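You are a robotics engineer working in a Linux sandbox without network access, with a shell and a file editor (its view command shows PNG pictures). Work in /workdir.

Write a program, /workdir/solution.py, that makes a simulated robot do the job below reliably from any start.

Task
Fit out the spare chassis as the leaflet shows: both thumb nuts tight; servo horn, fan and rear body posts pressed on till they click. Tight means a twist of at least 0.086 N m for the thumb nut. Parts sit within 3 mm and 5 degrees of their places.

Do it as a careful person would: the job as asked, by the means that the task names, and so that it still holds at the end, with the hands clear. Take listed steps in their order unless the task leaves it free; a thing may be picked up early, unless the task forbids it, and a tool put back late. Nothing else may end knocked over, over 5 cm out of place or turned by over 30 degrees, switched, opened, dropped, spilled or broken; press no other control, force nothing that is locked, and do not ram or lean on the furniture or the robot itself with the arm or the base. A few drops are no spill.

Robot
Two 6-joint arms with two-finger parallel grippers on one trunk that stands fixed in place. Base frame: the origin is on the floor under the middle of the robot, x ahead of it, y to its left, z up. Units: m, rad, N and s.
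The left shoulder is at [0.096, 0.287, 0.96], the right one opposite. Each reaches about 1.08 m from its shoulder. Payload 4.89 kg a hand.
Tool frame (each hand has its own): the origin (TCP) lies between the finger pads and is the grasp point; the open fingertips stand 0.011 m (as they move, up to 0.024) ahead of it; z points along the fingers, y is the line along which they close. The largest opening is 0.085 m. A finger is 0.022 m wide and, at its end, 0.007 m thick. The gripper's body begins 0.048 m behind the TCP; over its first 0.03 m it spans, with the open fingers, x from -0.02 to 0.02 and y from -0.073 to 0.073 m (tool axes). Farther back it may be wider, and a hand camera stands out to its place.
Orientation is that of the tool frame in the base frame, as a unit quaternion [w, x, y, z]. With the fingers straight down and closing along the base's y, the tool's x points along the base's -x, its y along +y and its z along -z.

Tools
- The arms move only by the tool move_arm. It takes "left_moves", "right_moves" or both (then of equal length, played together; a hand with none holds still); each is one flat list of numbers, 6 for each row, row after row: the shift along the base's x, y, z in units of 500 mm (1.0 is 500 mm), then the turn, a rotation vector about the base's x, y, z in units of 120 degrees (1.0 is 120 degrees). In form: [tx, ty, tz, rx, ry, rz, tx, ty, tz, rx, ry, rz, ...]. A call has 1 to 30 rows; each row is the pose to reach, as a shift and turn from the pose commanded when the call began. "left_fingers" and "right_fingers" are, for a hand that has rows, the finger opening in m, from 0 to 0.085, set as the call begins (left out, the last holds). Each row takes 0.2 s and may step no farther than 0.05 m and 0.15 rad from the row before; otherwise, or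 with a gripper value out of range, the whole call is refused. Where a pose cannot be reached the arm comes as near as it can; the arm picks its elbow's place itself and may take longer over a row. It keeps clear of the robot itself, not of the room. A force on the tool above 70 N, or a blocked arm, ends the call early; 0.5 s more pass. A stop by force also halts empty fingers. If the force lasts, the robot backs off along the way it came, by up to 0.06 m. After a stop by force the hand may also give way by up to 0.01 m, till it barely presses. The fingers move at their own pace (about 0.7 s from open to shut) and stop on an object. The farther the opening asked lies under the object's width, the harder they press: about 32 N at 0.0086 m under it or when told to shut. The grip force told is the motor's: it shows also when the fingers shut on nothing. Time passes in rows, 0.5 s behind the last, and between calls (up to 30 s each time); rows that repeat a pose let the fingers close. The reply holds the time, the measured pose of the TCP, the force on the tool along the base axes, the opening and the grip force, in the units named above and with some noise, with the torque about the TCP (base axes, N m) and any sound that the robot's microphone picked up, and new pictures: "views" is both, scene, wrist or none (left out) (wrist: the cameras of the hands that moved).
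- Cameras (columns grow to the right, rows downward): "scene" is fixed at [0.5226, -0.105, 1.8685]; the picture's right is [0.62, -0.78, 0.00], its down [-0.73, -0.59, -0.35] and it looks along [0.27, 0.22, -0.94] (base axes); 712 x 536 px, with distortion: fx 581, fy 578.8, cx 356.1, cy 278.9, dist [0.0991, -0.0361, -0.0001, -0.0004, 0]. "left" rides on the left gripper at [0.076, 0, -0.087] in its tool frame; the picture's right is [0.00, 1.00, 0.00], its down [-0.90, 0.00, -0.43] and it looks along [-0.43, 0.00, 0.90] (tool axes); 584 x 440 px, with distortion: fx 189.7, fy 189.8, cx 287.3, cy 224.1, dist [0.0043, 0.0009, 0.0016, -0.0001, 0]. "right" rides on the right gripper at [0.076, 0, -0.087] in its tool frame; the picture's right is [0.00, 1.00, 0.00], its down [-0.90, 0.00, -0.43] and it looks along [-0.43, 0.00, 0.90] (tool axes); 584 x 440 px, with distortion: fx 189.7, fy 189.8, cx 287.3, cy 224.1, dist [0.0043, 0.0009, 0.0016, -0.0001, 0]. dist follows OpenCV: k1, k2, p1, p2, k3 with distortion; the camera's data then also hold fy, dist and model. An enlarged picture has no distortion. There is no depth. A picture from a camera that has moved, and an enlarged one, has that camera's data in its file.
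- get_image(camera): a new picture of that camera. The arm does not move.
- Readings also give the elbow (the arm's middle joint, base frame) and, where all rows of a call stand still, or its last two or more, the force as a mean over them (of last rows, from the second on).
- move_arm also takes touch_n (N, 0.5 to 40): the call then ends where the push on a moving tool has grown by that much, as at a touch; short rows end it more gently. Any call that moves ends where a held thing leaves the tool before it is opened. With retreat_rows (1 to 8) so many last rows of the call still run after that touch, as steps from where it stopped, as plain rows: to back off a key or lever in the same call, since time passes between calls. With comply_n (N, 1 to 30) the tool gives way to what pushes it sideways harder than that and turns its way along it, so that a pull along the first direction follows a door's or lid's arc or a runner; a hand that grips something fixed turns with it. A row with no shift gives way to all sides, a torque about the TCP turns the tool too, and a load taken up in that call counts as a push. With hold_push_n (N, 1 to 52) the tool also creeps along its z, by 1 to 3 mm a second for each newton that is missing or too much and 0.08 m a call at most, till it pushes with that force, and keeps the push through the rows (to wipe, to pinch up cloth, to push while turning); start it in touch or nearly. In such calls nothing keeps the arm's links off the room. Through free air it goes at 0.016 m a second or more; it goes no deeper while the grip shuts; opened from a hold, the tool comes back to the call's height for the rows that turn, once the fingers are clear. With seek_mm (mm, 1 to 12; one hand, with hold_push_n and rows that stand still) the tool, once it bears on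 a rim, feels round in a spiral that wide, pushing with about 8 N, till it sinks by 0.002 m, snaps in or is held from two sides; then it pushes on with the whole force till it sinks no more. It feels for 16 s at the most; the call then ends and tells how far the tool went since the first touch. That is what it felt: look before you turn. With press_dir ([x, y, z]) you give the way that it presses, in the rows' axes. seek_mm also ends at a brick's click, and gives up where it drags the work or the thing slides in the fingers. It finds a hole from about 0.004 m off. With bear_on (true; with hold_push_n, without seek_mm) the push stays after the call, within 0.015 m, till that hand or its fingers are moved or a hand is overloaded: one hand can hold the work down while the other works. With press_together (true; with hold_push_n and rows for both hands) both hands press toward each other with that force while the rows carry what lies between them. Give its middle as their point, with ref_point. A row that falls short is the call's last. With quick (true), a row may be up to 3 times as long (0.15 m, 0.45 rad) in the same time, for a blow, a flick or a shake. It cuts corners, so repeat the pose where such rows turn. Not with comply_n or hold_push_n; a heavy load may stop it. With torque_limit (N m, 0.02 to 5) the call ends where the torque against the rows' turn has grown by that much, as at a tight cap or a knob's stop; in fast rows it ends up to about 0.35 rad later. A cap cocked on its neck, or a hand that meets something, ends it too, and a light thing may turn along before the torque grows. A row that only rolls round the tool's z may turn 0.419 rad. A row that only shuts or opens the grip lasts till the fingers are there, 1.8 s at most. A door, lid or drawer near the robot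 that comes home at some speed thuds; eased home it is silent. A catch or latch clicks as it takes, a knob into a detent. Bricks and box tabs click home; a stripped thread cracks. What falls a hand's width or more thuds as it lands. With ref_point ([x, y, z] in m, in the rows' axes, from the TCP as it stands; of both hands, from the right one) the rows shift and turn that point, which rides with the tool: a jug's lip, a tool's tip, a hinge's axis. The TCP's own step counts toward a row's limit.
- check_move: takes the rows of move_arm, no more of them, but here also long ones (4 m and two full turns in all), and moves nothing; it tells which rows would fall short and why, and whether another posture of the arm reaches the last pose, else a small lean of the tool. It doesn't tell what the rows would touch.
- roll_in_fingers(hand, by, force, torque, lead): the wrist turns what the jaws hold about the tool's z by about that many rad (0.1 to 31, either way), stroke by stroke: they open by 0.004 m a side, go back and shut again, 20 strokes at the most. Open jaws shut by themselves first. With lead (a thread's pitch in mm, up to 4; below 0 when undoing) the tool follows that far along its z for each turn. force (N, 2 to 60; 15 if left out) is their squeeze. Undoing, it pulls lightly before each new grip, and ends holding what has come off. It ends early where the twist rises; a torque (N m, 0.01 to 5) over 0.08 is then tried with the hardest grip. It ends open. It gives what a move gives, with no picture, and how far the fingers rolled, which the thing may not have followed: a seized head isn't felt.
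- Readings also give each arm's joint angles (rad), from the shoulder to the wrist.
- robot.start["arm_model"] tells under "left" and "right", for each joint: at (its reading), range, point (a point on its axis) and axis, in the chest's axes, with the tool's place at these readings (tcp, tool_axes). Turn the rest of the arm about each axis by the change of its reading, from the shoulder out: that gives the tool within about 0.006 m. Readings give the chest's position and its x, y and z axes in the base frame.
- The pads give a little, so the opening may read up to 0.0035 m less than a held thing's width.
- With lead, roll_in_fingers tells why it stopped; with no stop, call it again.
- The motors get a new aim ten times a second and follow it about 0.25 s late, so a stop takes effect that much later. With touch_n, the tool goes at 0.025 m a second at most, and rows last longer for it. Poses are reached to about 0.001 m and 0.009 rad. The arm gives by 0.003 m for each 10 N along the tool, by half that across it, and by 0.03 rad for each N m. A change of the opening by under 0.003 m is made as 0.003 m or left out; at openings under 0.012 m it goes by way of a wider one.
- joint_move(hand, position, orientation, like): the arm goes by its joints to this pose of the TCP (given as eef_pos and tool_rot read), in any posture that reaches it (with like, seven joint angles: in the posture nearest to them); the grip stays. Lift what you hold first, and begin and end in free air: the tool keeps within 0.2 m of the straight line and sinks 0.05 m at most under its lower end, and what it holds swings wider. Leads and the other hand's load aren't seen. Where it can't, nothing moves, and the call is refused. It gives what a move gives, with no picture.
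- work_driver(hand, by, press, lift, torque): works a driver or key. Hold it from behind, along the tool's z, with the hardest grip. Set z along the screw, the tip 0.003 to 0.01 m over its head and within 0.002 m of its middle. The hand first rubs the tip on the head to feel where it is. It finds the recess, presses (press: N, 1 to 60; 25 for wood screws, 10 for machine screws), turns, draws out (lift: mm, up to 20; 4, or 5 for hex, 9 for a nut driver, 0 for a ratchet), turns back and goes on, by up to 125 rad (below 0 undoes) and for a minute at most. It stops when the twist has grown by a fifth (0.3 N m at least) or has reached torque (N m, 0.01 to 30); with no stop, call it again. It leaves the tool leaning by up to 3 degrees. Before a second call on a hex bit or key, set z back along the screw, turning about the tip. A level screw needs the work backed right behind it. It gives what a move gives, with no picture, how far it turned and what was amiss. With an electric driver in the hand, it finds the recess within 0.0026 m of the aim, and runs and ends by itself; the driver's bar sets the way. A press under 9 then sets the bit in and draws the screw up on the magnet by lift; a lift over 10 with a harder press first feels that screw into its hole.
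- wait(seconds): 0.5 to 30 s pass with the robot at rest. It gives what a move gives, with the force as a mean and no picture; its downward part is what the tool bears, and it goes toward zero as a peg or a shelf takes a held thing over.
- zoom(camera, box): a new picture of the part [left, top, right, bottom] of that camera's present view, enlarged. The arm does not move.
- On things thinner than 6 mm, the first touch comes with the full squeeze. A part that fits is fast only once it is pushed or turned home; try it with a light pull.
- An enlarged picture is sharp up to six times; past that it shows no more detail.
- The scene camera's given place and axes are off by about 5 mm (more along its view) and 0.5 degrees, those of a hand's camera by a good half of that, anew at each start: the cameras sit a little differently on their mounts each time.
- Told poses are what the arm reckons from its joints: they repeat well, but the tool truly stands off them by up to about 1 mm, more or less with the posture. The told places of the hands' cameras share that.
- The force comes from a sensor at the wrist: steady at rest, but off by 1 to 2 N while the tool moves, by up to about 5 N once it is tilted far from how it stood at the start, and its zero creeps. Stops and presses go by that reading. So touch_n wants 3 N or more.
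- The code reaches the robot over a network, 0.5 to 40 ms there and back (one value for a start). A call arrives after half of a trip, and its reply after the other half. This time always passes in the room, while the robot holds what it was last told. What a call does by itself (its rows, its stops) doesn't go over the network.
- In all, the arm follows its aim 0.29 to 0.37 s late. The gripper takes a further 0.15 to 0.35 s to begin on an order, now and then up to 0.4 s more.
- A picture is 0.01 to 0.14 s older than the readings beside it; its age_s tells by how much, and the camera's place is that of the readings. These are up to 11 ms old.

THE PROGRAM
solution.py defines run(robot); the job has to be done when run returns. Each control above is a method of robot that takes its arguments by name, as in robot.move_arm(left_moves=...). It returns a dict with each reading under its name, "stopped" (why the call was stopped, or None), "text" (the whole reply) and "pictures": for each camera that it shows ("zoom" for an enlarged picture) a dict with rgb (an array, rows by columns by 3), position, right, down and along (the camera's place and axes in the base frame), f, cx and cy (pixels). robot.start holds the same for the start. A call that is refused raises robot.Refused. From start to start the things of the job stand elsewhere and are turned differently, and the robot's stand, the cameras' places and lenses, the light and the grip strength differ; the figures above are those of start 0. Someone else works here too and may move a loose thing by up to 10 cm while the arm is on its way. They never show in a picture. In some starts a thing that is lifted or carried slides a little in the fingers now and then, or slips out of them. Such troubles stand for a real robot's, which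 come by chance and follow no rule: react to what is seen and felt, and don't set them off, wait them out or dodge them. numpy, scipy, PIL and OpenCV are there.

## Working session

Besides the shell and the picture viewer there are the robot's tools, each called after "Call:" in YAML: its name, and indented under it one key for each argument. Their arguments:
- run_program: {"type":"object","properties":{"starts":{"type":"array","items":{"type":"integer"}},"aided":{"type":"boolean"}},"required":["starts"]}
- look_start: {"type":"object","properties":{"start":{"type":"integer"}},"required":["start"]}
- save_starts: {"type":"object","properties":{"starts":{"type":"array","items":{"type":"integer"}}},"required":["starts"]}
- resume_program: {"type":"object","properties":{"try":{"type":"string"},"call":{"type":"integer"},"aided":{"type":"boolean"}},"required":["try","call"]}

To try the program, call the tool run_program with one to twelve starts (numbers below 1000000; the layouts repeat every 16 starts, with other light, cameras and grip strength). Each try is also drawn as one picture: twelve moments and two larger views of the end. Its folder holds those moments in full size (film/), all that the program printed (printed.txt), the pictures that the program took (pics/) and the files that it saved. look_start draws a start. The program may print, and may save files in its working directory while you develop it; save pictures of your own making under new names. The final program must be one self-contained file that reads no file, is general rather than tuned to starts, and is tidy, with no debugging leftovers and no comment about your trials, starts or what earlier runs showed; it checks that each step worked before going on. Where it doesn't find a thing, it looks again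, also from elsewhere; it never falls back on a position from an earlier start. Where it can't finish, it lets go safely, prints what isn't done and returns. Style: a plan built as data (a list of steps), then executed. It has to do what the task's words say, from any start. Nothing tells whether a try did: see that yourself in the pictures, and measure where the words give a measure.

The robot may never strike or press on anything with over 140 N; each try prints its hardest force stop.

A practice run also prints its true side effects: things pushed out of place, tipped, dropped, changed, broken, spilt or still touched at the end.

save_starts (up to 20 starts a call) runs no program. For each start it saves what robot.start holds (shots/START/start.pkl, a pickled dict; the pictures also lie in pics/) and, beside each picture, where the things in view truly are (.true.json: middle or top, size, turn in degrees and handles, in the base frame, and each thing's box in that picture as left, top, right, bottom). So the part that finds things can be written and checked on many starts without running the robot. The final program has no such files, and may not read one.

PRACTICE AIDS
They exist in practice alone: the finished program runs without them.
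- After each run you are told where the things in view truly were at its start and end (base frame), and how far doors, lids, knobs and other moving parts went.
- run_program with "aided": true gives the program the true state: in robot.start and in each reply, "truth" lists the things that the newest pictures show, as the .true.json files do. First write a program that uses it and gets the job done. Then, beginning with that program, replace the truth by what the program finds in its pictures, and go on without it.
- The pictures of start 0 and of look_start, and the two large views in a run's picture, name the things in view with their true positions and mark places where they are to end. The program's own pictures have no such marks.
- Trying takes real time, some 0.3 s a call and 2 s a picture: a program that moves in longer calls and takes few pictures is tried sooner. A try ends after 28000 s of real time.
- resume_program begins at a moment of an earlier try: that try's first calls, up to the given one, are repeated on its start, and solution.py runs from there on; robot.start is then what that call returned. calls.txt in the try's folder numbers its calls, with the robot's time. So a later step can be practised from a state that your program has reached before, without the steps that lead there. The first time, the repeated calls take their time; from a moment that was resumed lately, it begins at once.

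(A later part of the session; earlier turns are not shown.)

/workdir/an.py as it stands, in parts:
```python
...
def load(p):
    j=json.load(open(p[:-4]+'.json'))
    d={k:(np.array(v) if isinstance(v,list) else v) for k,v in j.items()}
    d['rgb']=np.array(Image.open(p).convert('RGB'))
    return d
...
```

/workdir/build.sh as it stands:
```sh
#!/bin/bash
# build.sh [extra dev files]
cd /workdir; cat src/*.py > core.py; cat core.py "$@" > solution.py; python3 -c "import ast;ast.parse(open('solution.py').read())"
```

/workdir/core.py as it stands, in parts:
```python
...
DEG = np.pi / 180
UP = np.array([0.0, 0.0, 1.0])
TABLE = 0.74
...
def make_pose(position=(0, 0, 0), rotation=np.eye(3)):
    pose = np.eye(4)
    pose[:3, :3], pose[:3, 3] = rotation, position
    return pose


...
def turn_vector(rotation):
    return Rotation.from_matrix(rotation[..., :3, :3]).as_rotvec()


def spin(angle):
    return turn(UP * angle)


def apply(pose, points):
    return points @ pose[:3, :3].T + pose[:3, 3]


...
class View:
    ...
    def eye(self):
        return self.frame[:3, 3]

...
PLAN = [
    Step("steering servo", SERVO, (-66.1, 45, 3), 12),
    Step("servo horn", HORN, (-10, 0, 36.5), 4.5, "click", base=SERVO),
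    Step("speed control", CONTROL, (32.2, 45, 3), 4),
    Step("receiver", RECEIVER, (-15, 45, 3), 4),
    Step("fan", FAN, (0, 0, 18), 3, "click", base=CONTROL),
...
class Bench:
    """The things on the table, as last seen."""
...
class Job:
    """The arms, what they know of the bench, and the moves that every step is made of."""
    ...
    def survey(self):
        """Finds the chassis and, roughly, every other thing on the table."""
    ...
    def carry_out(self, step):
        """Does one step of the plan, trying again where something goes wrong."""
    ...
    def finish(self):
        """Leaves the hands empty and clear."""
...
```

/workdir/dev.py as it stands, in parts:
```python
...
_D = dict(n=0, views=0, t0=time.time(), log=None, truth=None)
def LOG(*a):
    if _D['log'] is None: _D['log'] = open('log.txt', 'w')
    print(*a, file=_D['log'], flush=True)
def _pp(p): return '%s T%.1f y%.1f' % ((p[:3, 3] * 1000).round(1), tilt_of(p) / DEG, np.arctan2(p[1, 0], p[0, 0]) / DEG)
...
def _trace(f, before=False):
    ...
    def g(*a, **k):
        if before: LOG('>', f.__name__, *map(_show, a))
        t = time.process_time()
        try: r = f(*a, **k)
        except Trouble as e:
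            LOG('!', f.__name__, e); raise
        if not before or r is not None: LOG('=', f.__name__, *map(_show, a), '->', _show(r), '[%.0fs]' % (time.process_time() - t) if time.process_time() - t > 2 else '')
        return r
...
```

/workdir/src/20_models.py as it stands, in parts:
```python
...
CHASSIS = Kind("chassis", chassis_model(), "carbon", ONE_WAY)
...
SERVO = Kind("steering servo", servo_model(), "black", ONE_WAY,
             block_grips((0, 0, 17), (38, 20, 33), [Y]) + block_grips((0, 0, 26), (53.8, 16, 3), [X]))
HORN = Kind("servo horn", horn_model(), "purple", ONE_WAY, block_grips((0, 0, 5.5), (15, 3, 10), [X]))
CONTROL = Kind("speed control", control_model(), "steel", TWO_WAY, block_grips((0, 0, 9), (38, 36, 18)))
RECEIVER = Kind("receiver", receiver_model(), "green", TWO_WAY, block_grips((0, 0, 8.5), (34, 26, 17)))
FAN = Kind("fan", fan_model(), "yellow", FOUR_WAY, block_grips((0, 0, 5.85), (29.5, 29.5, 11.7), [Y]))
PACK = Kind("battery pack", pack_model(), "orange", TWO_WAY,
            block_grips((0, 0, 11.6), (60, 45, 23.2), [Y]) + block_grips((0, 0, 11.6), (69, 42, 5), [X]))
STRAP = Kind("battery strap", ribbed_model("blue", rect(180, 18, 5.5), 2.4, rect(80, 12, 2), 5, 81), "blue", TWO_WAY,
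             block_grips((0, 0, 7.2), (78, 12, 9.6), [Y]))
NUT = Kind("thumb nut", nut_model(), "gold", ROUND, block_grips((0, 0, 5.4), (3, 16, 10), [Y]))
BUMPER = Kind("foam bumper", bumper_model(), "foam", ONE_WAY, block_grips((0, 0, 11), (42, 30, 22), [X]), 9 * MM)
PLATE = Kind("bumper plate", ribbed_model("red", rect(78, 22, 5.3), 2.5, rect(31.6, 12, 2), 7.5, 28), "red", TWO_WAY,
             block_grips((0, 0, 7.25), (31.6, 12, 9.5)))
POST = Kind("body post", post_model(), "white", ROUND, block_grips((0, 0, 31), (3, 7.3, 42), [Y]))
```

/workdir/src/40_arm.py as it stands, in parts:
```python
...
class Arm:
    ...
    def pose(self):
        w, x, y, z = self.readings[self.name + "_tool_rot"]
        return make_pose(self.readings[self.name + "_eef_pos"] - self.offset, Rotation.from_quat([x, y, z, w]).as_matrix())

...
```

```bash
cd /workdir && cat dev.py; echo -----; cat o.py; echo -----; cat lg.sh; echo ----; cat sv.py; echo ----; cat dv.py; ls runs
```

```text
# ======== development harness
import pickle, time, traceback, functools, os, io
np.set_printoptions(precision=2, suppress=True, linewidth=200)
_D = dict(n=0, views=0, t0=time.time(), log=None, truth=None)
def LOG(*a):
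    if _D['log'] is None: _D['log'] = open('log.txt', 'w')
    print(*a, file=_D['log'], flush=True)
def _pp(p): return '%s T%.1f y%.1f' % ((p[:3, 3] * 1000).round(1), tilt_of(p) / DEG, np.arctan2(p[1, 0], p[0, 0]) / DEG)
_call = Arm.call
def _call2(self, control, **a):
    r = _call(self, control, **a); _D['n'] += 1; R = self.readings
    if control != 'zoom':
        o = ' '.join(str(len(v) // 6) if k.endswith('moves') else '%s=%s' % (k.replace('left_', '').replace('right_', '')[:5], np.round(v, 4).tolist() if not isinstance(v, (str, bool)) else v) for k, v in a.items() if k not in ('hand', 'press_dir'))
        if control != 'wait' or r or R.get('sound'):
            LOG('  #%d %.0fs %s %s -> %s L%.0f F%s Mz%.2f w%.1f g%.0f' % (_D['n'], R['t'], control[:4], o, (self.pose[:3, 3] * 1000).round(1), lean_of(self.pose) / DEG,
                self.force.round(1), R[self.name + '_moment'][2], self.width * 1000, R[self.name + '_grasp_force']), 'TOUCH' if r and 'as much as was asked' in r else r or '',
                ' | '.join(l for l in R['text'].split('\n') if l and not l.startswith(('t:', 'left_', 'right_', 'chest', 'left joints', 'right joints', 'stopped in row'))), {k: R[k] for k in R if 'heard' in k or 'sound' in k and R[k]} or '')
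    return r
Arm.call = _call2
_look = Arm.look
def _look2(self, *a, **k):
    v = _look(self, *a, **k); v.index = _D['views']; _D['views'] += 1
    d = dict(v.__dict__); d['rgb'] = cv2.imencode('.png', v.rgb)[1]; d['truth'] = self.readings.get('truth'); d['call'] = _D['n']
    d['things'] = [(t.kind.name, t.pose, t.held, t.step and t.step.name) for t in _D['job'].bench.things]
    os.makedirs('views', exist_ok=True); pickle.dump(d, open('views/%03d.pkl' % v.index, 'wb'))
    LOG('  view %d zoom %.1f' % (v.index, v.focal / 190))
    return v
Arm.look = _look2
def _show(x):
    if isinstance(x, Thing): return x.kind.name
    if isinstance(x, Step): return x.name
    if isinstance(x, Arm): return x.name
    if isinstance(x, Kind): return x.name
    if isinstance(x, View): return 'v%d' % x.index
    if isinstance(x, Route): return '%s c%.1f lean %.0f/%.0f w%.0f/%.0f/%.0f' % (x.arm.name, x.cost, lean_of(x.source @ x.grasp) / DEG, lean_of(x.target @ x.grasp) / DEG, x.width / MM, x.opening / MM, x.release / MM)
    if isinstance(x, np.ndarray) and x.shape == (4, 4): return _pp(x)
    if isinstance(x, (float, np.floating)): return '%.3g' % x
    if isinstance(x, (bool, np.bool_, int, str)) or x is None: return str(x)
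    if isinstance(x, tuple): return ' '.join(map(_show, x))
    return ''
def _trace(f, before=False):
    @functools.wraps(f)
    def g(*a, **k):
        if before: LOG('>', f.__name__, *map(_show, a))
        t = time.process_time()
        try: r = f(*a, **k)
        except Trouble as e:
            LOG('!', f.__name__, e); raise
        if not before or r is not None: LOG('=', f.__name__, *map(_show, a), '->', _show(r), '[%.0fs]' % (time.process_time() - t) if time.process_time() - t > 2 else '')
        return r
    return g
for _n in [n for n in vars(Job) if callable(getattr(Job, n)) and n not in ('__init__', 'go', 'sight', 'height_left', 'search', 'fit_held', 'fit_chassis')]:
    setattr(Job, _n, _trace(getattr(Job, _n), True))
Bench.route = _trace(Bench.route); locate = _trace(locate); search = _trace(search); mount_error = _trace(mount_error)
_fe = fit_edges
def fit_edges(sights, pose, *a, **k):
    p, s = _fe(sights, pose, *a, **k)
    import sys
    who = sys._getframe(1).f_code.co_name
    if who not in ('<listcomp>', 'refine', 'mount_error', 'fit_held'):
        ax = k.get('axes', np.eye(3))
        name = next((t.kind.name for t in _D['job'].bench.things if t.kind.model is sights[0][1]), '?')
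        LOG('  fit %s %s share %.2f d%s r%s -> %s' % (who, name, s, ((p - pose)[:3, 3] @ ax * 1000).round(2), (turn_vector(p[:3, :3] @ pose[:3, :3].T) @ ax / DEG).round(2), _pp(p)))
    return p, s
_fh = Job.fit_held
def _fh2(self, view, part):
    h = part.held; s = _fh(self, view, part); g = part.held
    LOG('  held %s share %.2f d%s r%s' % (part.kind.name, s, ((g - h)[:3, 3] * 1000).round(2), (turn_vector(g[:3, :3] @ h[:3, :3].T) / DEG).round(2))); return s
Job.fit_held = _fh2
_hl = Job.height_left
def _hl2(self, *a):
    r = _hl(self, *a); LOG('  left %.1f' % (r * 1000)); return r
Job.height_left = _hl2
def _save(job, tag):
    st = dict(n=_D['n'], views=_D['views'], active=job.active and job.active.name, mat=job.bench.mat, clutter=job.bench.clutter,
              things=[{k: (v.name if k == 'step' and v else v) for k, v in vars(t).items() if k != 'kind'} for t in job.bench.things],
              arms={n: {k: v for k, v in vars(a).items() if k not in ('robot', 'readings')} for n, a in job.arms.items()},
              readings={k: v for k, v in job.readings.items() if k != 'pictures'})
    os.makedirs('states', exist_ok=True); pickle.dump(st, open('states/%s.pkl' % tag, 'wb')); LOG('STATE', tag, 'call', _D['n'])
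def _load(robot, path):
    st = pickle.load(open(path, 'rb')); job = Job.__new__(Job); job.readings = dict(st['readings']); job.bench = Bench(); job.arms = {}
    for n, d in st['arms'].items():
        a = job.arms[n] = Arm.__new__(Arm); a.__dict__.update(d); a.robot, a.readings = robot, job.readings
    job.active = job.arms.get(st['active']); job.bench.mat, job.bench.clutter = st['mat'], st['clutter']
    for t, d in zip(job.bench.things, st['things']):
        t.__dict__.update(d); t.step = next((s for s in PLAN if s.name == d['step']), None)
    _D.update(n=st['n'], views=st['views']); return job
RESUME, UNTIL, SKIP = None, 99, ()
def run(robot):
    try:
        if RESUME:
            job = _D['job'] = _load(robot, '/workdir/runs/%s/states/%d.pkl' % RESUME)
        else:
            job = _D['job'] = Job(robot); job.survey()
        for i, step in enumerate(PLAN):
            if (RESUME[1] if RESUME else 0) <= i < UNTIL and i not in SKIP:
                _save(job, i); job.fit(step)
        _save(job, min(UNTIL, 14))
        job.park(job.active)
    except Exception:
        LOG(traceback.format_exc()); print(traceback.format_exc()[-150:])
    print('real %.0f cpu %.0f robot %.0f calls %d' % (time.time() - _D['t0'], time.process_time(), job.readings['t'], _D['n']))
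-----
def run(robot):
    job = _D['job'] = _load(robot, '/workdir/runs/019_start16/states/8.pkl'); job.readings.update(robot.start)
    arm = job.arms['left']; arm.lose_aim(); _D['views'] = 0
    stud = np.array([0.6508, 0.2552, 0.775])
    def look():
        arm.look(grid((0.02,0.02,0.01),(2,2,2)) + stud)
        LOG('truth', [(t['centre'], t['yaw'], t['foot_top_z']) for t in job.readings.get('truth') or [] if ('nut' in t['name']) and t['centre'][1] > 0])
    def roll(angle, step=0.4, hold=0, shift=(0,0,0), **o):
        n = int(abs(angle) / step) + 1
        z = arm.pose[:3, 2]
        rows = np.array([np.zeros(6)] * hold + [np.r_[np.array(shift) * (i + 1) / n / 0.5, z * angle * (i + 1) / n / (120 * DEG)] for i in range(n)])
        s = arm.call('move_arm', left_moves=rows.ravel().tolist(), **o); arm.lose_aim()
        LOG('   joint %.3f' % job.readings['left_joint angles'][-1], np.round(job.readings['left_moment'], 3))
        return s
    J = lambda: job.readings['left_joint angles'][-1]
    try:
        roll(J() + 1.05, hold=3, left_fingers=0.022)
        roll(0.85, hold=4, left_fingers=0.0); look()
        roll(J() + 1.05, hold=3, left_fingers=0.022); arm.set_fingers(0); look()
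        for k in range(30):
            roll(0.04); 
            m = [job.readings['left_moment'][2]]
            for i in range(2): arm.call('wait', seconds=0.5); m.append(job.readings['left_moment'][2])
            LOG('m', np.round(m, 3)); look()
        arm.set_fingers(0.022); look()
    except Exception:
        LOG(traceback.format_exc())
-----
#!/bin/bash
# lg.sh run [from-pattern] : compact log
awk -v p="${2:-.}" 'f||$0~p{f=1;print}' runs/$1/log.txt | grep -v "^> \(find\|inspect\|let_go\|park\)\|^= inspect\|^  File\|^    \|Traceback" | sed -e 's/  */ /g' | cut -c1-${W:-170}
----
# sv.py run out cols scale idx[:name] ...
from dv import *
run=sys.argv[1];I=[]
for a in sys.argv[4:]:
    i,_,n=a.partition(':');v=V(run,int(i))
    I.append(draw(v,[x for m in n.split(',') for x in nxt(run,int(i),m)] if n else [],float(sys.argv[3])))
mont(I,'v/a.png',int(sys.argv[2]))
----
from core import *
import pickle,json,glob,sys
from PIL import Image
from mont import mont
np.set_printoptions(precision=3,suppress=True,linewidth=200)
def loadv(run):
    out=[]
    for d in pickle.load(open(run+'/log.pkl','rb')):
        v=View.__new__(View);v.__dict__.update(d);v.mat_rgb=d.get("mat_rgb",mat_colour(v.rgb,MAT_RGB/2));out.append(v)
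    return out
def gam(im,g=.7): return (255*(im/255.)**g).astype(np.uint8)
def truth(s): return json.load(open(f'shots/{s%16}/pics/000_scene.true.json'))['things']
def draw(v,items,scale=1.5,crop=False):
    im=cv2.resize(gam(v.rgb),None,fx=scale,fy=scale,interpolation=cv2.INTER_CUBIC);Q=[]
    for model,pose in items:
        p,t=v.outline(model,pose,[],max(.0008,3*v.depth(pose[:3,3])/v.focal/scale));q=(v.project(apply(pose,p))+.5)*scale-.5;Q.append(q)
        for u in q: cv2.circle(im,tuple((u*16).astype(int)),12,(255,0,255),-1,cv2.LINE_AA,4)
    if crop and len(Q[0]):
        lo=np.maximum(Q[0].min(0)-30,0).astype(int);hi=(Q[0].max(0)+30).astype(int);im=im[lo[1]:hi[1],lo[0]:hi[0]]
    return Image.fromarray(im)
KINDS={'spare chassis':CHASSIS,'saddle pack':PACK,'battery strap':STRAP,'steering servo':SERVO,'radio receiver':RECEIVER,'speed control':CONTROL,'foam bumper':BUMPER,'bumper plate':PLATE,'thumb nut':NUT,'body post':POST,'servo horn':HORN,'cooling fan':FAN}
def true_poses(s,T=None):
    out=[];T=T or truth(s);ys=[t for t in truth(s) if 'post' in t['name']][0]['centre'][1]
    out+=[(WIDE_STAND,make_pose((.82,ys+.0195,.74)),0),(NARROW_STAND,make_pose((.8,ys+.53,.74)),0)]
    for t in T:
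        k=KINDS[t['name']];R=spin(t['yaw']*DEG);c=np.array(t['centre'])-R@k.middle
        if abs(c[2]-.74)<.0012 or k is CHASSIS: c[2]=.74
        out.append((k,make_pose(c,R),t['tilt']))
    return out
def err(k,p,q):
    a=min(difference(p,q@make_pose(rotation=S))[1] for S in k.symmetries)
    return np.linalg.norm(apply(p,k.middle)-apply(q,k.middle))*1000,a/DEG
BY={k.name:k for k in (CHASSIS,WIDE_STAND,NARROW_STAND,SERVO,HORN,CONTROL,RECEIVER,FAN,PACK,STRAP,NUT,BUMPER,PLATE,POST)}
def V(run,i):
    d=pickle.load(open(f'runs/{run}/views/{i:03d}.pkl','rb'));v=View.__new__(View);v.__dict__.update(d);v.rgb=cv2.imdecode(d['rgb'],1);return v
def nxt(run,i,name):
    """poses of things as the following view remembers them"""
    try: w=V(run,i+1)
    except Exception: w=V(run,i)
    return [(BY[n].model,p) for n,p,h,s in w.things if name in n and p is not None]
002_start1
003_start0
004_start4
005_start0
006_start6
007_start10
007_start11
007_start12
007_start14
007_start3
008_start4
009_start4
010_start9
011_start0
011_start1
011_start15
011_start25
011_start4
011_start8
012_start0
013_start0
014_start0
015_start0
016_start0
017_start0
018_start0
019_start16
020_start16
021_start16
022_start16
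023_start16
```

```bash
cd /workdir && ls runs/019_start16 runs/023_start16 | head -60; cat runs/019_start16/printed.txt | head; python3 -c "
import json;d=json.load(open('shots/0/pics/000_scene.true.json'));print(d.keys());print(d['things'][0]);print({k:v for k,v in d.items() if k!='things'})"
```

```text
runs/019_start16:
calls.txt
film
film.png
log.txt
pics
printed.txt
solution.py
states
views

runs/023_start16:
calls.txt
film
film.png
log.txt
pics
printed.txt
solution.py
views
486, in pick
    raise Trouble(f"the fingers did not close on the {part.kind.name}")
<run_path>.Trouble: the fingers did not close on the foam bumper

real 526 cpu 87 robot 268 calls 91
dict_keys(['time_s', 'things'])
{'name': 'spare chassis', 'centre': [0.712, 0.206, 0.776], 'size': [0.364, 0.188, 0.072], 'yaw': -76.0, 'tilt': 0, 'foot_top_z': [0.74, 0.812], 'box': [206, 249, 387, 386]}
{'time_s': 0.0}
```

```bash
cd /workdir && python3 - <<'E'
s=open('dev.py').read()
a=s.index("for _n in [n for n in vars(Job)")
head=s[:a]
tail='''for _n in [n for n in vars(Job) if callable(getattr(Job, n)) and n not in ('__init__', 'go', 'sight', 'height_left', 'follow_held', 'follow_chassis', 'refit', 'guesses', 'still_held', 'stroke_start', 'views_of', 'let_go', 'park', 'carry')]:
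    setattr(Job, _n, _trace(getattr(Job, _n), True))
Bench.route = _trace(Bench.route); Bench.place_aside = _trace(Bench.place_aside); locate = _trace(locate); mount_error = _trace(mount_error)
_mt = Bench.matches
def _mt2(self, thing, views, tumbled=False):
    t = time.process_time(); r = _mt(self, thing, views, tumbled)
    LOG('  matches', thing.kind.name, 'tumbled' * tumbled, ' | '.join('%.2f %s' % (q, _pp(p)) for q, p in r[:2]), '[%.0fs]' % (time.process_time() - t)); return r
Bench.matches = _mt2
_fe = fit_edges
def fit_edges(sights, pose, *a, **k):
    p, s = _fe(sights, pose, *a, **k)
    import sys
    who = sys._getframe(1).f_code.co_name
    if who not in ('<listcomp>', 'refine', 'mount_error', 'follow_held'):
        ax = k.get('axes', np.eye(3))
        name = next((t.kind.name for t in _D['job'].bench.things if t.kind.model is sights[0][1]), '?')
        LOG('  fit %s %s share %.2f d%s r%s -> %s' % (who, name, s, ((p - pose)[:3, 3] @ ax * 1000).round(2), (turn_vector(p[:3, :3] @ pose[:3, :3].T) @ ax / DEG).round(2), _pp(p)))
    _D['shares'].append(s)
    return p, s
_D['shares'] = []
_fh = Job.follow_held
def _fh2(self, view, part):
    _D['shares'] = []
    h = part.held; s = _fh(self, view, part); g = part.held
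    LOG('  held %s share %.2f/%.2f d%s r%s' % (part.kind.name, _D['shares'][0], max(_D['shares'][1:]), ((g - h)[:3, 3] * 1000).round(2), (turn_vector(g[:3, :3] @ h[:3, :3].T) / DEG).round(2))); return s
Job.follow_held = _fh2
_hl = Job.height_left
def _hl2(self, *a):
    r = _hl(self, *a)
    if _D.get('left') != round(r * 1000, 1): LOG('  left %.1f' % (r * 1000))
    _D['left'] = round(r * 1000, 1); return r
Job.height_left = _hl2
def _save(job, tag):
    st = dict(n=_D['n'], views=_D['views'], active=job.active and job.active.name, mat=job.bench.mat, clutter=job.bench.clutter,
              job={k: v for k, v in vars(job).items() if k not in ('readings', 'arms', 'bench', 'active')},
              things=[{k: (v.name if k == 'step' and v else v) for k, v in vars(t).items() if k != 'kind'} for t in job.bench.things],
              arms={n: {k: v for k, v in vars(a).items() if k not in ('robot', 'readings')} for n, a in job.arms.items()},
              readings={k: v for k, v in job.readings.items() if k != 'pictures'})
    os.makedirs('states', exist_ok=True); pickle.dump(st, open('states/%s.pkl' % tag, 'wb')); LOG('STATE', tag, 'call', _D['n'])
def _load(robot, path):
    st = pickle.load(open(path, 'rb')); job = Job(type('R', (), dict(start=dict(st['readings'], pictures={n: d['lens'] for n, d in st['arms'].items()})))); job.__dict__.update(st['job'])
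    for n, d in st['arms'].items():
        a = job.arms[n]; a.__dict__.update(d); a.robot = robot
    job.active = job.arms.get(st['active']); job.bench.mat, job.bench.clutter = st['mat'], st['clutter']
    for t, d in zip(job.bench.things, st['things']):
        t.__dict__.update(d); t.step = next((s for s in PLAN if s.name == d['step']), None)
    _D.update(n=st['n'], views=st['views']); return job
_KINDS = {'spare chassis': CHASSIS, 'saddle pack': PACK, 'battery strap': STRAP, 'steering servo': SERVO, 'radio receiver': RECEIVER, 'speed control': CONTROL, 'foam bumper': BUMPER, 'bumper plate': PLATE, 'thumb nut': NUT, 'body post': POST, 'servo horn': HORN, 'cooling fan': FAN}
def _verdict(truth):
    T = [t for t in truth if t['name'] in _KINDS]
    c = next(t for t in T if t['name'] == 'spare chassis'); R = spin(c['yaw'] * DEG)
    C = make_pose(np.array(c['centre']) * [1, 1, 0] + UP * TABLE + R @ [0.016, 0, 0], R); out = []
    for step in PLAN:
        P = C @ step.place if step.base is CHASSIS else C @ next(s for s in PLAN if s.kind is step.base).place @ step.place
        m = apply(P, step.kind.middle); t = min((t for t in T if _KINDS[t['name']] is step.kind), key=lambda t: np.linalg.norm(t['centre'] - m), default=None)
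        if t is None: out.append(step.name + ' ?'); continue
        d = (t['centre'] - m) @ R * 1000; n = len(step.kind.symmetries); a = (t['yaw'] - np.arctan2(P[1, 0], P[0, 0]) / DEG + 180 / n) % (360 / n) - 180 / n
        out.append('%s%s %s y%.0f T%.0f' % ('**' if np.linalg.norm(d) > 2.5 or t['tilt'] > 3 or (n < 9 and abs(a) > 3) else '', step.name.split()[-1], ','.join('%.0f' % x for x in d), a * (n < 9), t['tilt']))
    return '; '.join(out)
RESUME, UNTIL, SKIP = None, 99, ()
def run(robot):
    failed = []
    try:
        if RESUME:
            job = _D['job'] = _load(robot, '/workdir/runs/%s/states/%d.pkl' % RESUME)
        else:
            job = _D['job'] = Job(robot); job.survey()
        for i, step in enumerate(PLAN):
            if (RESUME[1] if RESUME else 0) <= i < UNTIL and i not in SKIP and len(failed) < 2:
                _save(job, i)
                try: job.carry_out(step)
                except Trouble: failed.append(step.name); job.finish()
        _save(job, min(UNTIL, 14))
        job.finish()
        if job.readings.get('truth') is not None:
            v = _verdict(robot.get_image(camera='scene')['truth']); LOG('VERDICT', v); print(';'.join(x for x in v.split(';') if '**' in x) or 'all in place')
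    except Exception:
        LOG(traceback.format_exc()); print(traceback.format_exc()[-150:])
    print('failed', failed, 'real %.0f cpu %.0f robot %.0f calls %d' % (time.time() - _D['t0'], time.process_time(), job.readings['t'], _D['n']))
def print(*a, _p=print):
    LOG('PRINT', *a); _p(*a)
'''
open('dev.py','w').write(head+tail)
E
echo > o.py; ./build.sh dev.py o.py
```

```text
(no output)
```

Call:
run_program:
  starts: [16,2]
  aided: true

```text
start 16: the program crashed; ended at 0 s after 0 calls; force stops 0; side effects: none; picture: runs/024_start16/film.png
truly, at the start (base frame, m): spare chassis middle [0.712, 0.206, 0.776], turned -76.0 degrees; saddle pack middle [0.904, -0.254, 0.751], turned 92.0 degrees; saddle pack middle [0.834, -0.181, 0.751], turned 89.0 degrees; battery strap middle [0.767, -0.035, 0.762], turned -1.0 degrees; steering servo middle [0.819, 0.563, 0.76], turned -142.0 degrees; radio receiver middle [0.899, 0.199, 0.748], turned -107.0 degrees; speed control middle [0.984, 0.419, 0.75], turned 82.0 degrees; foam bumper middle [1.033, 0.528, 0.751], turned -138.0 degrees; bumper plate middle [0.711, 0.556, 0.746], turned -98.0 degrees; thumb nut middle [0.754, -0.07, 0.76], turned -90.0 degrees; body post middle [0.842, -0.07, 0.779], turned -90.0 degrees; thumb nut middle [0.798, -0.07, 0.76], turned -90.0 degrees; body post middle [0.886, -0.07, 0.779], turned -90.0 degrees; servo horn middle [0.745, 0.46, 0.761], turned -90.0 degrees; cooling fan middle [0.896, -0.137, 0.746], turned 62.0 degrees
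truly, at the end (base frame, m): spare chassis middle [0.712, 0.206, 0.776], turned -76.0 degrees; saddle pack middle [0.904, -0.254, 0.751], turned 92.0 degrees; saddle pack middle [0.834, -0.181, 0.751], turned 89.0 degrees; battery strap middle [0.767, -0.035, 0.762], turned -1.0 degrees; steering servo middle [0.819, 0.563, 0.76], turned -142.0 degrees; radio receiver middle [0.899, 0.199, 0.748], turned -107.0 degrees; speed control middle [0.984, 0.419, 0.75], turned 82.0 degrees; foam bumper middle [1.033, 0.528, 0.751], turned -138.0 degrees; bumper plate middle [0.711, 0.556, 0.746], turned -98.0 degrees; thumb nut middle [0.754, -0.07, 0.76], turned -90.0 degrees; body post middle [0.842, -0.07, 0.779], turned -90.0 degrees; thumb nut middle [0.798, -0.07, 0.76], turned -90.0 degrees; body post middle [0.886, -0.07, 0.779], turned -90.0 degrees; servo horn middle [0.745, 0.46, 0.761], turned -90.0 degrees; cooling fan middle [0.896, -0.137, 0.746], turned 62.0 degrees
Traceback (most recent call last):
  File "solution.py", line 1966, in run
    job = _D['job'] = Job(robot); job.survey()
                                  ~~~~~~~~~~^^
  File "solution.py", line 1892, in g
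    if before: LOG('>', f.__name__, *map(_show, a))
               ~~~^^^^^^^^^^^^^^^^^^^^^^^^^^^^^^^^^
  File "solution.py", line 1855, in LOG
    print(*a, file=_D['log'], flush=True)
    ~~~~~^^^^^^^^^^^^^^^^^^^^^^^^^^^^^^^^
TypeError: print() got an unexpected keyword argument 'file'

During handling of the above exception, another exception occurred:

Traceback (most recent call last):
  File "solution.py", line 1977, in run
    LOG(traceback.format_exc()); print(traceback.format_exc()[-150:])
    ~~~^^^^^^^^^^^^^^^^^^^^^^^^
  File "solution.py", line 1855, in LOG
    print(*a, file=_D['log'], flush=True)
    ~~~~~^^^^^^^^^^^^^^^^^^^^^^^^^^^^^^^^
TypeError: print() got an unexpected keyword argument 'file'

start 2: the program crashed; ended at 0 s after 0 calls; force stops 0; side effects: none; picture: runs/024_start2/film.png
truly, at the start (base frame, m): spare chassis middle [0.705, 0.163, 0.776], turned 90.0 degrees; saddle pack middle [0.766, -0.258, 0.751], turned 101.0 degrees; saddle pack middle [0.876, 0.071, 0.751], turned -90.0 degrees; battery strap middle [0.82, -0.081, 0.762], turned 0.0 degrees; steering servo middle [0.65, 0.502, 0.76], turned -133.0 degrees; radio receiver middle [0.948, -0.014, 0.748], turned 29.0 degrees; speed control middle [0.971, -0.081, 0.75], turned -8.0 degrees; foam bumper middle [0.86, 0.564, 0.751], turned -37.0 degrees; bumper plate middle [0.921, 0.347, 0.746], turned -66.0 degrees; thumb nut middle [0.767, -0.129, 0.751], turned -89.0 degrees; body post middle [0.842, -0.12, 0.779], turned -90.0 degrees; thumb nut middle [0.798, -0.12, 0.76], turned -90.0 degrees; body post middle [0.886, -0.12, 0.779], turned -90.0 degrees; servo horn middle [0.745, 0.41, 0.761], turned -90.0 degrees; cooling fan middle [0.974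, -0.265, 0.746], turned -174.0 degrees
truly, at the end (base frame, m): spare chassis middle [0.705, 0.163, 0.776], turned 90.0 degrees; saddle pack middle [0.766, -0.258, 0.751], turned 101.0 degrees; saddle pack middle [0.876, 0.071, 0.751], turned -90.0 degrees; battery strap middle [0.82, -0.081, 0.762], turned 0.0 degrees; steering servo middle [0.65, 0.502, 0.76], turned -133.0 degrees; radio receiver middle [0.948, -0.014, 0.748], turned 29.0 degrees; speed control middle [0.971, -0.081, 0.75], turned -8.0 degrees; foam bumper middle [0.86, 0.564, 0.751], turned -37.0 degrees; bumper plate middle [0.921, 0.347, 0.746], turned -66.0 degrees; thumb nut middle [0.767, -0.129, 0.751], turned -89.0 degrees; body post middle [0.842, -0.12, 0.779], turned -90.0 degrees; thumb nut middle [0.798, -0.12, 0.76], turned -90.0 degrees; body post middle [0.886, -0.12, 0.779], turned -90.0 degrees; servo horn middle [0.745, 0.41, 0.761], turned -90.0 degrees; cooling fan middle [0.974, -0.265, 0.746], turned -174.0 degrees
Traceback (most recent call last):
  File "solution.py", line 1966, in run
    job = _D['job'] = Job(robot); job.survey()
                                  ~~~~~~~~~~^^
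  File "solution.py", line 1892, in g
    if before: LOG('>', f.__name__, *map(_show, a))
               ~~~^^^^^^^^^^^^^^^^^^^^^^^^^^^^^^^^^
  File "solution.py", line 1855, in LOG
    print(*a, file=_D['log'], flush=True)
    ~~~~~^^^^^^^^^^^^^^^^^^^^^^^^^^^^^^^^
TypeError: print() got an unexpected keyword argument 'file'

During handling of the above exception, another exception occurred:

Traceback (most recent call last):
  File "solution.py", line 1977, in run
    LOG(traceback.format_exc()); print(traceback.format_exc()[-150:])
    ~~~^^^^^^^^^^^^^^^^^^^^^^^^
  File "solution.py", line 1855, in LOG
    print(*a, file=_D['log'], flush=True)
    ~~~~~^^^^^^^^^^^^^^^^^^^^^^^^^^^^^^^^
TypeError: print() got an unexpected keyword argument 'file'
```

```bash
cd /workdir && sed -i "s/    print(\*a, file=_D\['log'\], flush=True)/    _D['log'].write(' '.join(map(str, a)) + '\\\\n'); _D['log'].flush()/" dev.py && grep -n "flush" dev.py && ./build.sh dev.py o.py
```

```text
9:    _D['log'].write(' '.join(map(str, a)) + '\n'); _D['log'].flush()
```

Call:
run_program:
  starts: [16,2]
  aided: true

```text
start 16: the program ran to its end; ended at 2005 s after 1155 calls; force stops 0; side effects: none; picture: runs/025_start16/film.png
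truly, at the start (base frame, m): spare chassis middle [0.712, 0.206, 0.776], turned -76.0 degrees; saddle pack middle [0.904, -0.254, 0.751], turned 92.0 degrees; saddle pack middle [0.834, -0.181, 0.751], turned 89.0 degrees; battery strap middle [0.767, -0.035, 0.762], turned -1.0 degrees; steering servo middle [0.819, 0.563, 0.76], turned -142.0 degrees; radio receiver middle [0.899, 0.199, 0.748], turned -107.0 degrees; speed control middle [0.984, 0.419, 0.75], turned 82.0 degrees; foam bumper middle [1.033, 0.528, 0.751], turned -138.0 degrees; bumper plate middle [0.711, 0.556, 0.746], turned -98.0 degrees; thumb nut middle [0.754, -0.07, 0.76], turned -90.0 degrees; body post middle [0.842, -0.07, 0.779], turned -90.0 degrees; thumb nut middle [0.798, -0.07, 0.76], turned -90.0 degrees; body post middle [0.886, -0.07, 0.779], turned -90.0 degrees; servo horn middle [0.745, 0.46, 0.761], turned -90.0 degrees; cooling fan middle [0.896, -0.137, 0.746], turned 62.0 degrees
truly, at the end (base frame, m): spare chassis middle [0.709, 0.206, 0.776], turned -74.0 degrees; saddle pack middle [0.678, 0.143, 0.754], turned -74.0 degrees; saddle pack middle [0.658, 0.213, 0.754], turned 106.0 degrees; battery strap middle [0.668, 0.178, 0.771], turned -74.0 degrees; steering servo middle [0.739, 0.266, 0.763], turned -74.0 degrees; radio receiver middle [0.752, 0.217, 0.751], turned 106.0 degrees; speed control middle [0.765, 0.171, 0.753], turned 105.0 degrees; foam bumper middle [0.861, 0.371, 0.751], turned -75.0 degrees; bumper plate middle [0.666, 0.358, 0.749], turned -164.0 degrees; thumb nut middle [0.69, 0.1, 0.774], turned -71.0 degrees; body post middle [0.842, -0.07, 0.779], turned -90.0 degrees; thumb nut middle [0.646, 0.256, 0.774], turned 43.0 degrees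; body post middle [0.886, -0.07, 0.779], turned -90.0 degrees; servo horn middle [0.727, 0.274, 0.785], turned -76.0 degrees; cooling fan middle [0.765, 0.171, 0.767], turned 105.0 degrees
solution.py:717: RuntimeWarning: invalid value encountered in sqrt
  total, count = total + seen * np.sqrt(level[rows, columns]), count + seen
At the steering servo: the steering servo does not sit in its place.
At the servo horn: the fingers have no room as they now hold the servo horn.
At the servo horn: the servo horn does not go into its place.
At the battery strap: there is no way to take the battery strap.
At the foam bumper: the foam bumper is not in the fingers as it was.
At the foam bumper: the foam bumper is not in the fingers as it was.
At the foam bumper: the foam bumper is not in the fingers as it was.
At the foam bumper: the foam bumper is not in the fingers as it was.
At the foam bumper: the foam bumper is not in the fingers as it was.
At the foam bumper: the foam bumper is not in the fingers as it was.
At the foam bumper: the foam bumper is not in the fingers as it was.
At the bumper plate: the bumper plate does not sit in its place.
At the bumper plate: the bumper plate does not sit in its place.
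At the bumper plate: the bumper plate does not sit in its place.
At the bumper plate: the bumper plate does not sit in its place.
At the bumper plate: the bumper plate does not sit in its place.
At the bumper plate: the bumper plate does not sit in its place.
At the bumper plate: the bumper plate does not sit in its place.
 **bumper 46,192,-3 y-1 T0; **plate 0,1,-22 y0 T0; **post 128,25,-27 y-0 T0; **post 128,79,-27 y-0 T0
failed ['foam bumper', 'bumper plate'] real 3083 cpu 565 robot 2005 calls 1154

start 2: the program ran to its end; ended at 1957 s after 1041 calls; force stops 0; side effects: none; picture: runs/025_start2/film.png
truly, at the start (base frame, m): spare chassis middle [0.705, 0.163, 0.776], turned 90.0 degrees; saddle pack middle [0.766, -0.258, 0.751], turned 101.0 degrees; saddle pack middle [0.876, 0.071, 0.751], turned -90.0 degrees; battery strap middle [0.82, -0.081, 0.762], turned 0.0 degrees; steering servo middle [0.65, 0.502, 0.76], turned -133.0 degrees; radio receiver middle [0.948, -0.014, 0.748], turned 29.0 degrees; speed control middle [0.971, -0.081, 0.75], turned -8.0 degrees; foam bumper middle [0.86, 0.564, 0.751], turned -37.0 degrees; bumper plate middle [0.921, 0.347, 0.746], turned -66.0 degrees; thumb nut middle [0.767, -0.129, 0.751], turned -89.0 degrees; body post middle [0.842, -0.12, 0.779], turned -90.0 degrees; thumb nut middle [0.798, -0.12, 0.76], turned -90.0 degrees; body post middle [0.886, -0.12, 0.779], turned -90.0 degrees; servo horn middle [0.745, 0.41, 0.761], turned -90.0 degrees; cooling fan middle [0.974, -0.265, 0.746], turned -174.0 degrees
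truly, at the end (base frame, m): spare chassis middle [0.705, 0.196, 0.776], turned 90.0 degrees; saddle pack middle [0.752, 0.176, 0.754], turned -90.0 degrees; saddle pack middle [0.752, 0.248, 0.754], turned -90.0 degrees; battery strap middle [0.752, 0.211, 0.771], turned -91.0 degrees; steering servo middle [0.66, 0.146, 0.763], turned 90.0 degrees; radio receiver middle [0.661, 0.197, 0.751], turned 90.0 degrees; speed control middle [0.661, 0.245, 0.756], turned 0.0 degrees; foam bumper middle [0.719, -0.251, 0.751], turned 100.0 degrees; bumper plate middle [0.921, 0.347, 0.746], turned -66.0 degrees; thumb nut middle [0.752, 0.292, 0.774], turned -109.0 degrees; body post middle [0.842, -0.12, 0.779], turned -90.0 degrees; thumb nut middle [0.751, 0.13, 0.774], turned 107.0 degrees; body post middle [0.886, -0.12, 0.779], turned -90.0 degrees; servo horn middle [0.669, 0.136, 0.785], turned 89.0 degrees; cooling fan middle [0.839, 0.252, 0.746], turned 180.0 degrees
solution.py:717: RuntimeWarning: invalid value encountered in sqrt
  total, count = total + seen * np.sqrt(level[rows, columns]), count + seen
At the steering servo: the steering servo does not go into its place.
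At the fan: the fan does not sit in its place.
At the fan: the right arm did not arrive (None).
At the fan: the left arm did not arrive (stopped in row 7 (left hand): the held thing left the tool; the commanded pose is now the measured one).
At the fan: the chassis is not where it was.
At the fan: the left arm did not arrive (None).
At the fan: the left arm did not arrive (None).
At the fan: the fan does not go into its place.
At the foam bumper: the foam bumper is not in the fingers as it was.
At the foam bumper: the foam bumper is not in the fingers as it was.
At the foam bumper: the foam bumper is not in the fingers as it was.
At the foam bumper: the foam bumper is not in the fingers as it was.
At the foam bumper: the foam bumper is not in the fingers as it was.
At the foam bumper: the foam bumper is not in the fingers as it was.
At the foam bumper: the fingers did not close on the foam bumper.
 **control 1,-1,3 y-90 T9; **fan 8,-179,-21 y0 T0; **bumper -284,-14,-3 y10 T0; **plate 309,-216,-25 y-66 T0; **post -490,-164,-27 y0 T0; **post -490,-110,-27 y0 T0
failed ['fan', 'foam bumper'] real 3047 cpu 509 robot 1957 calls 1040
```

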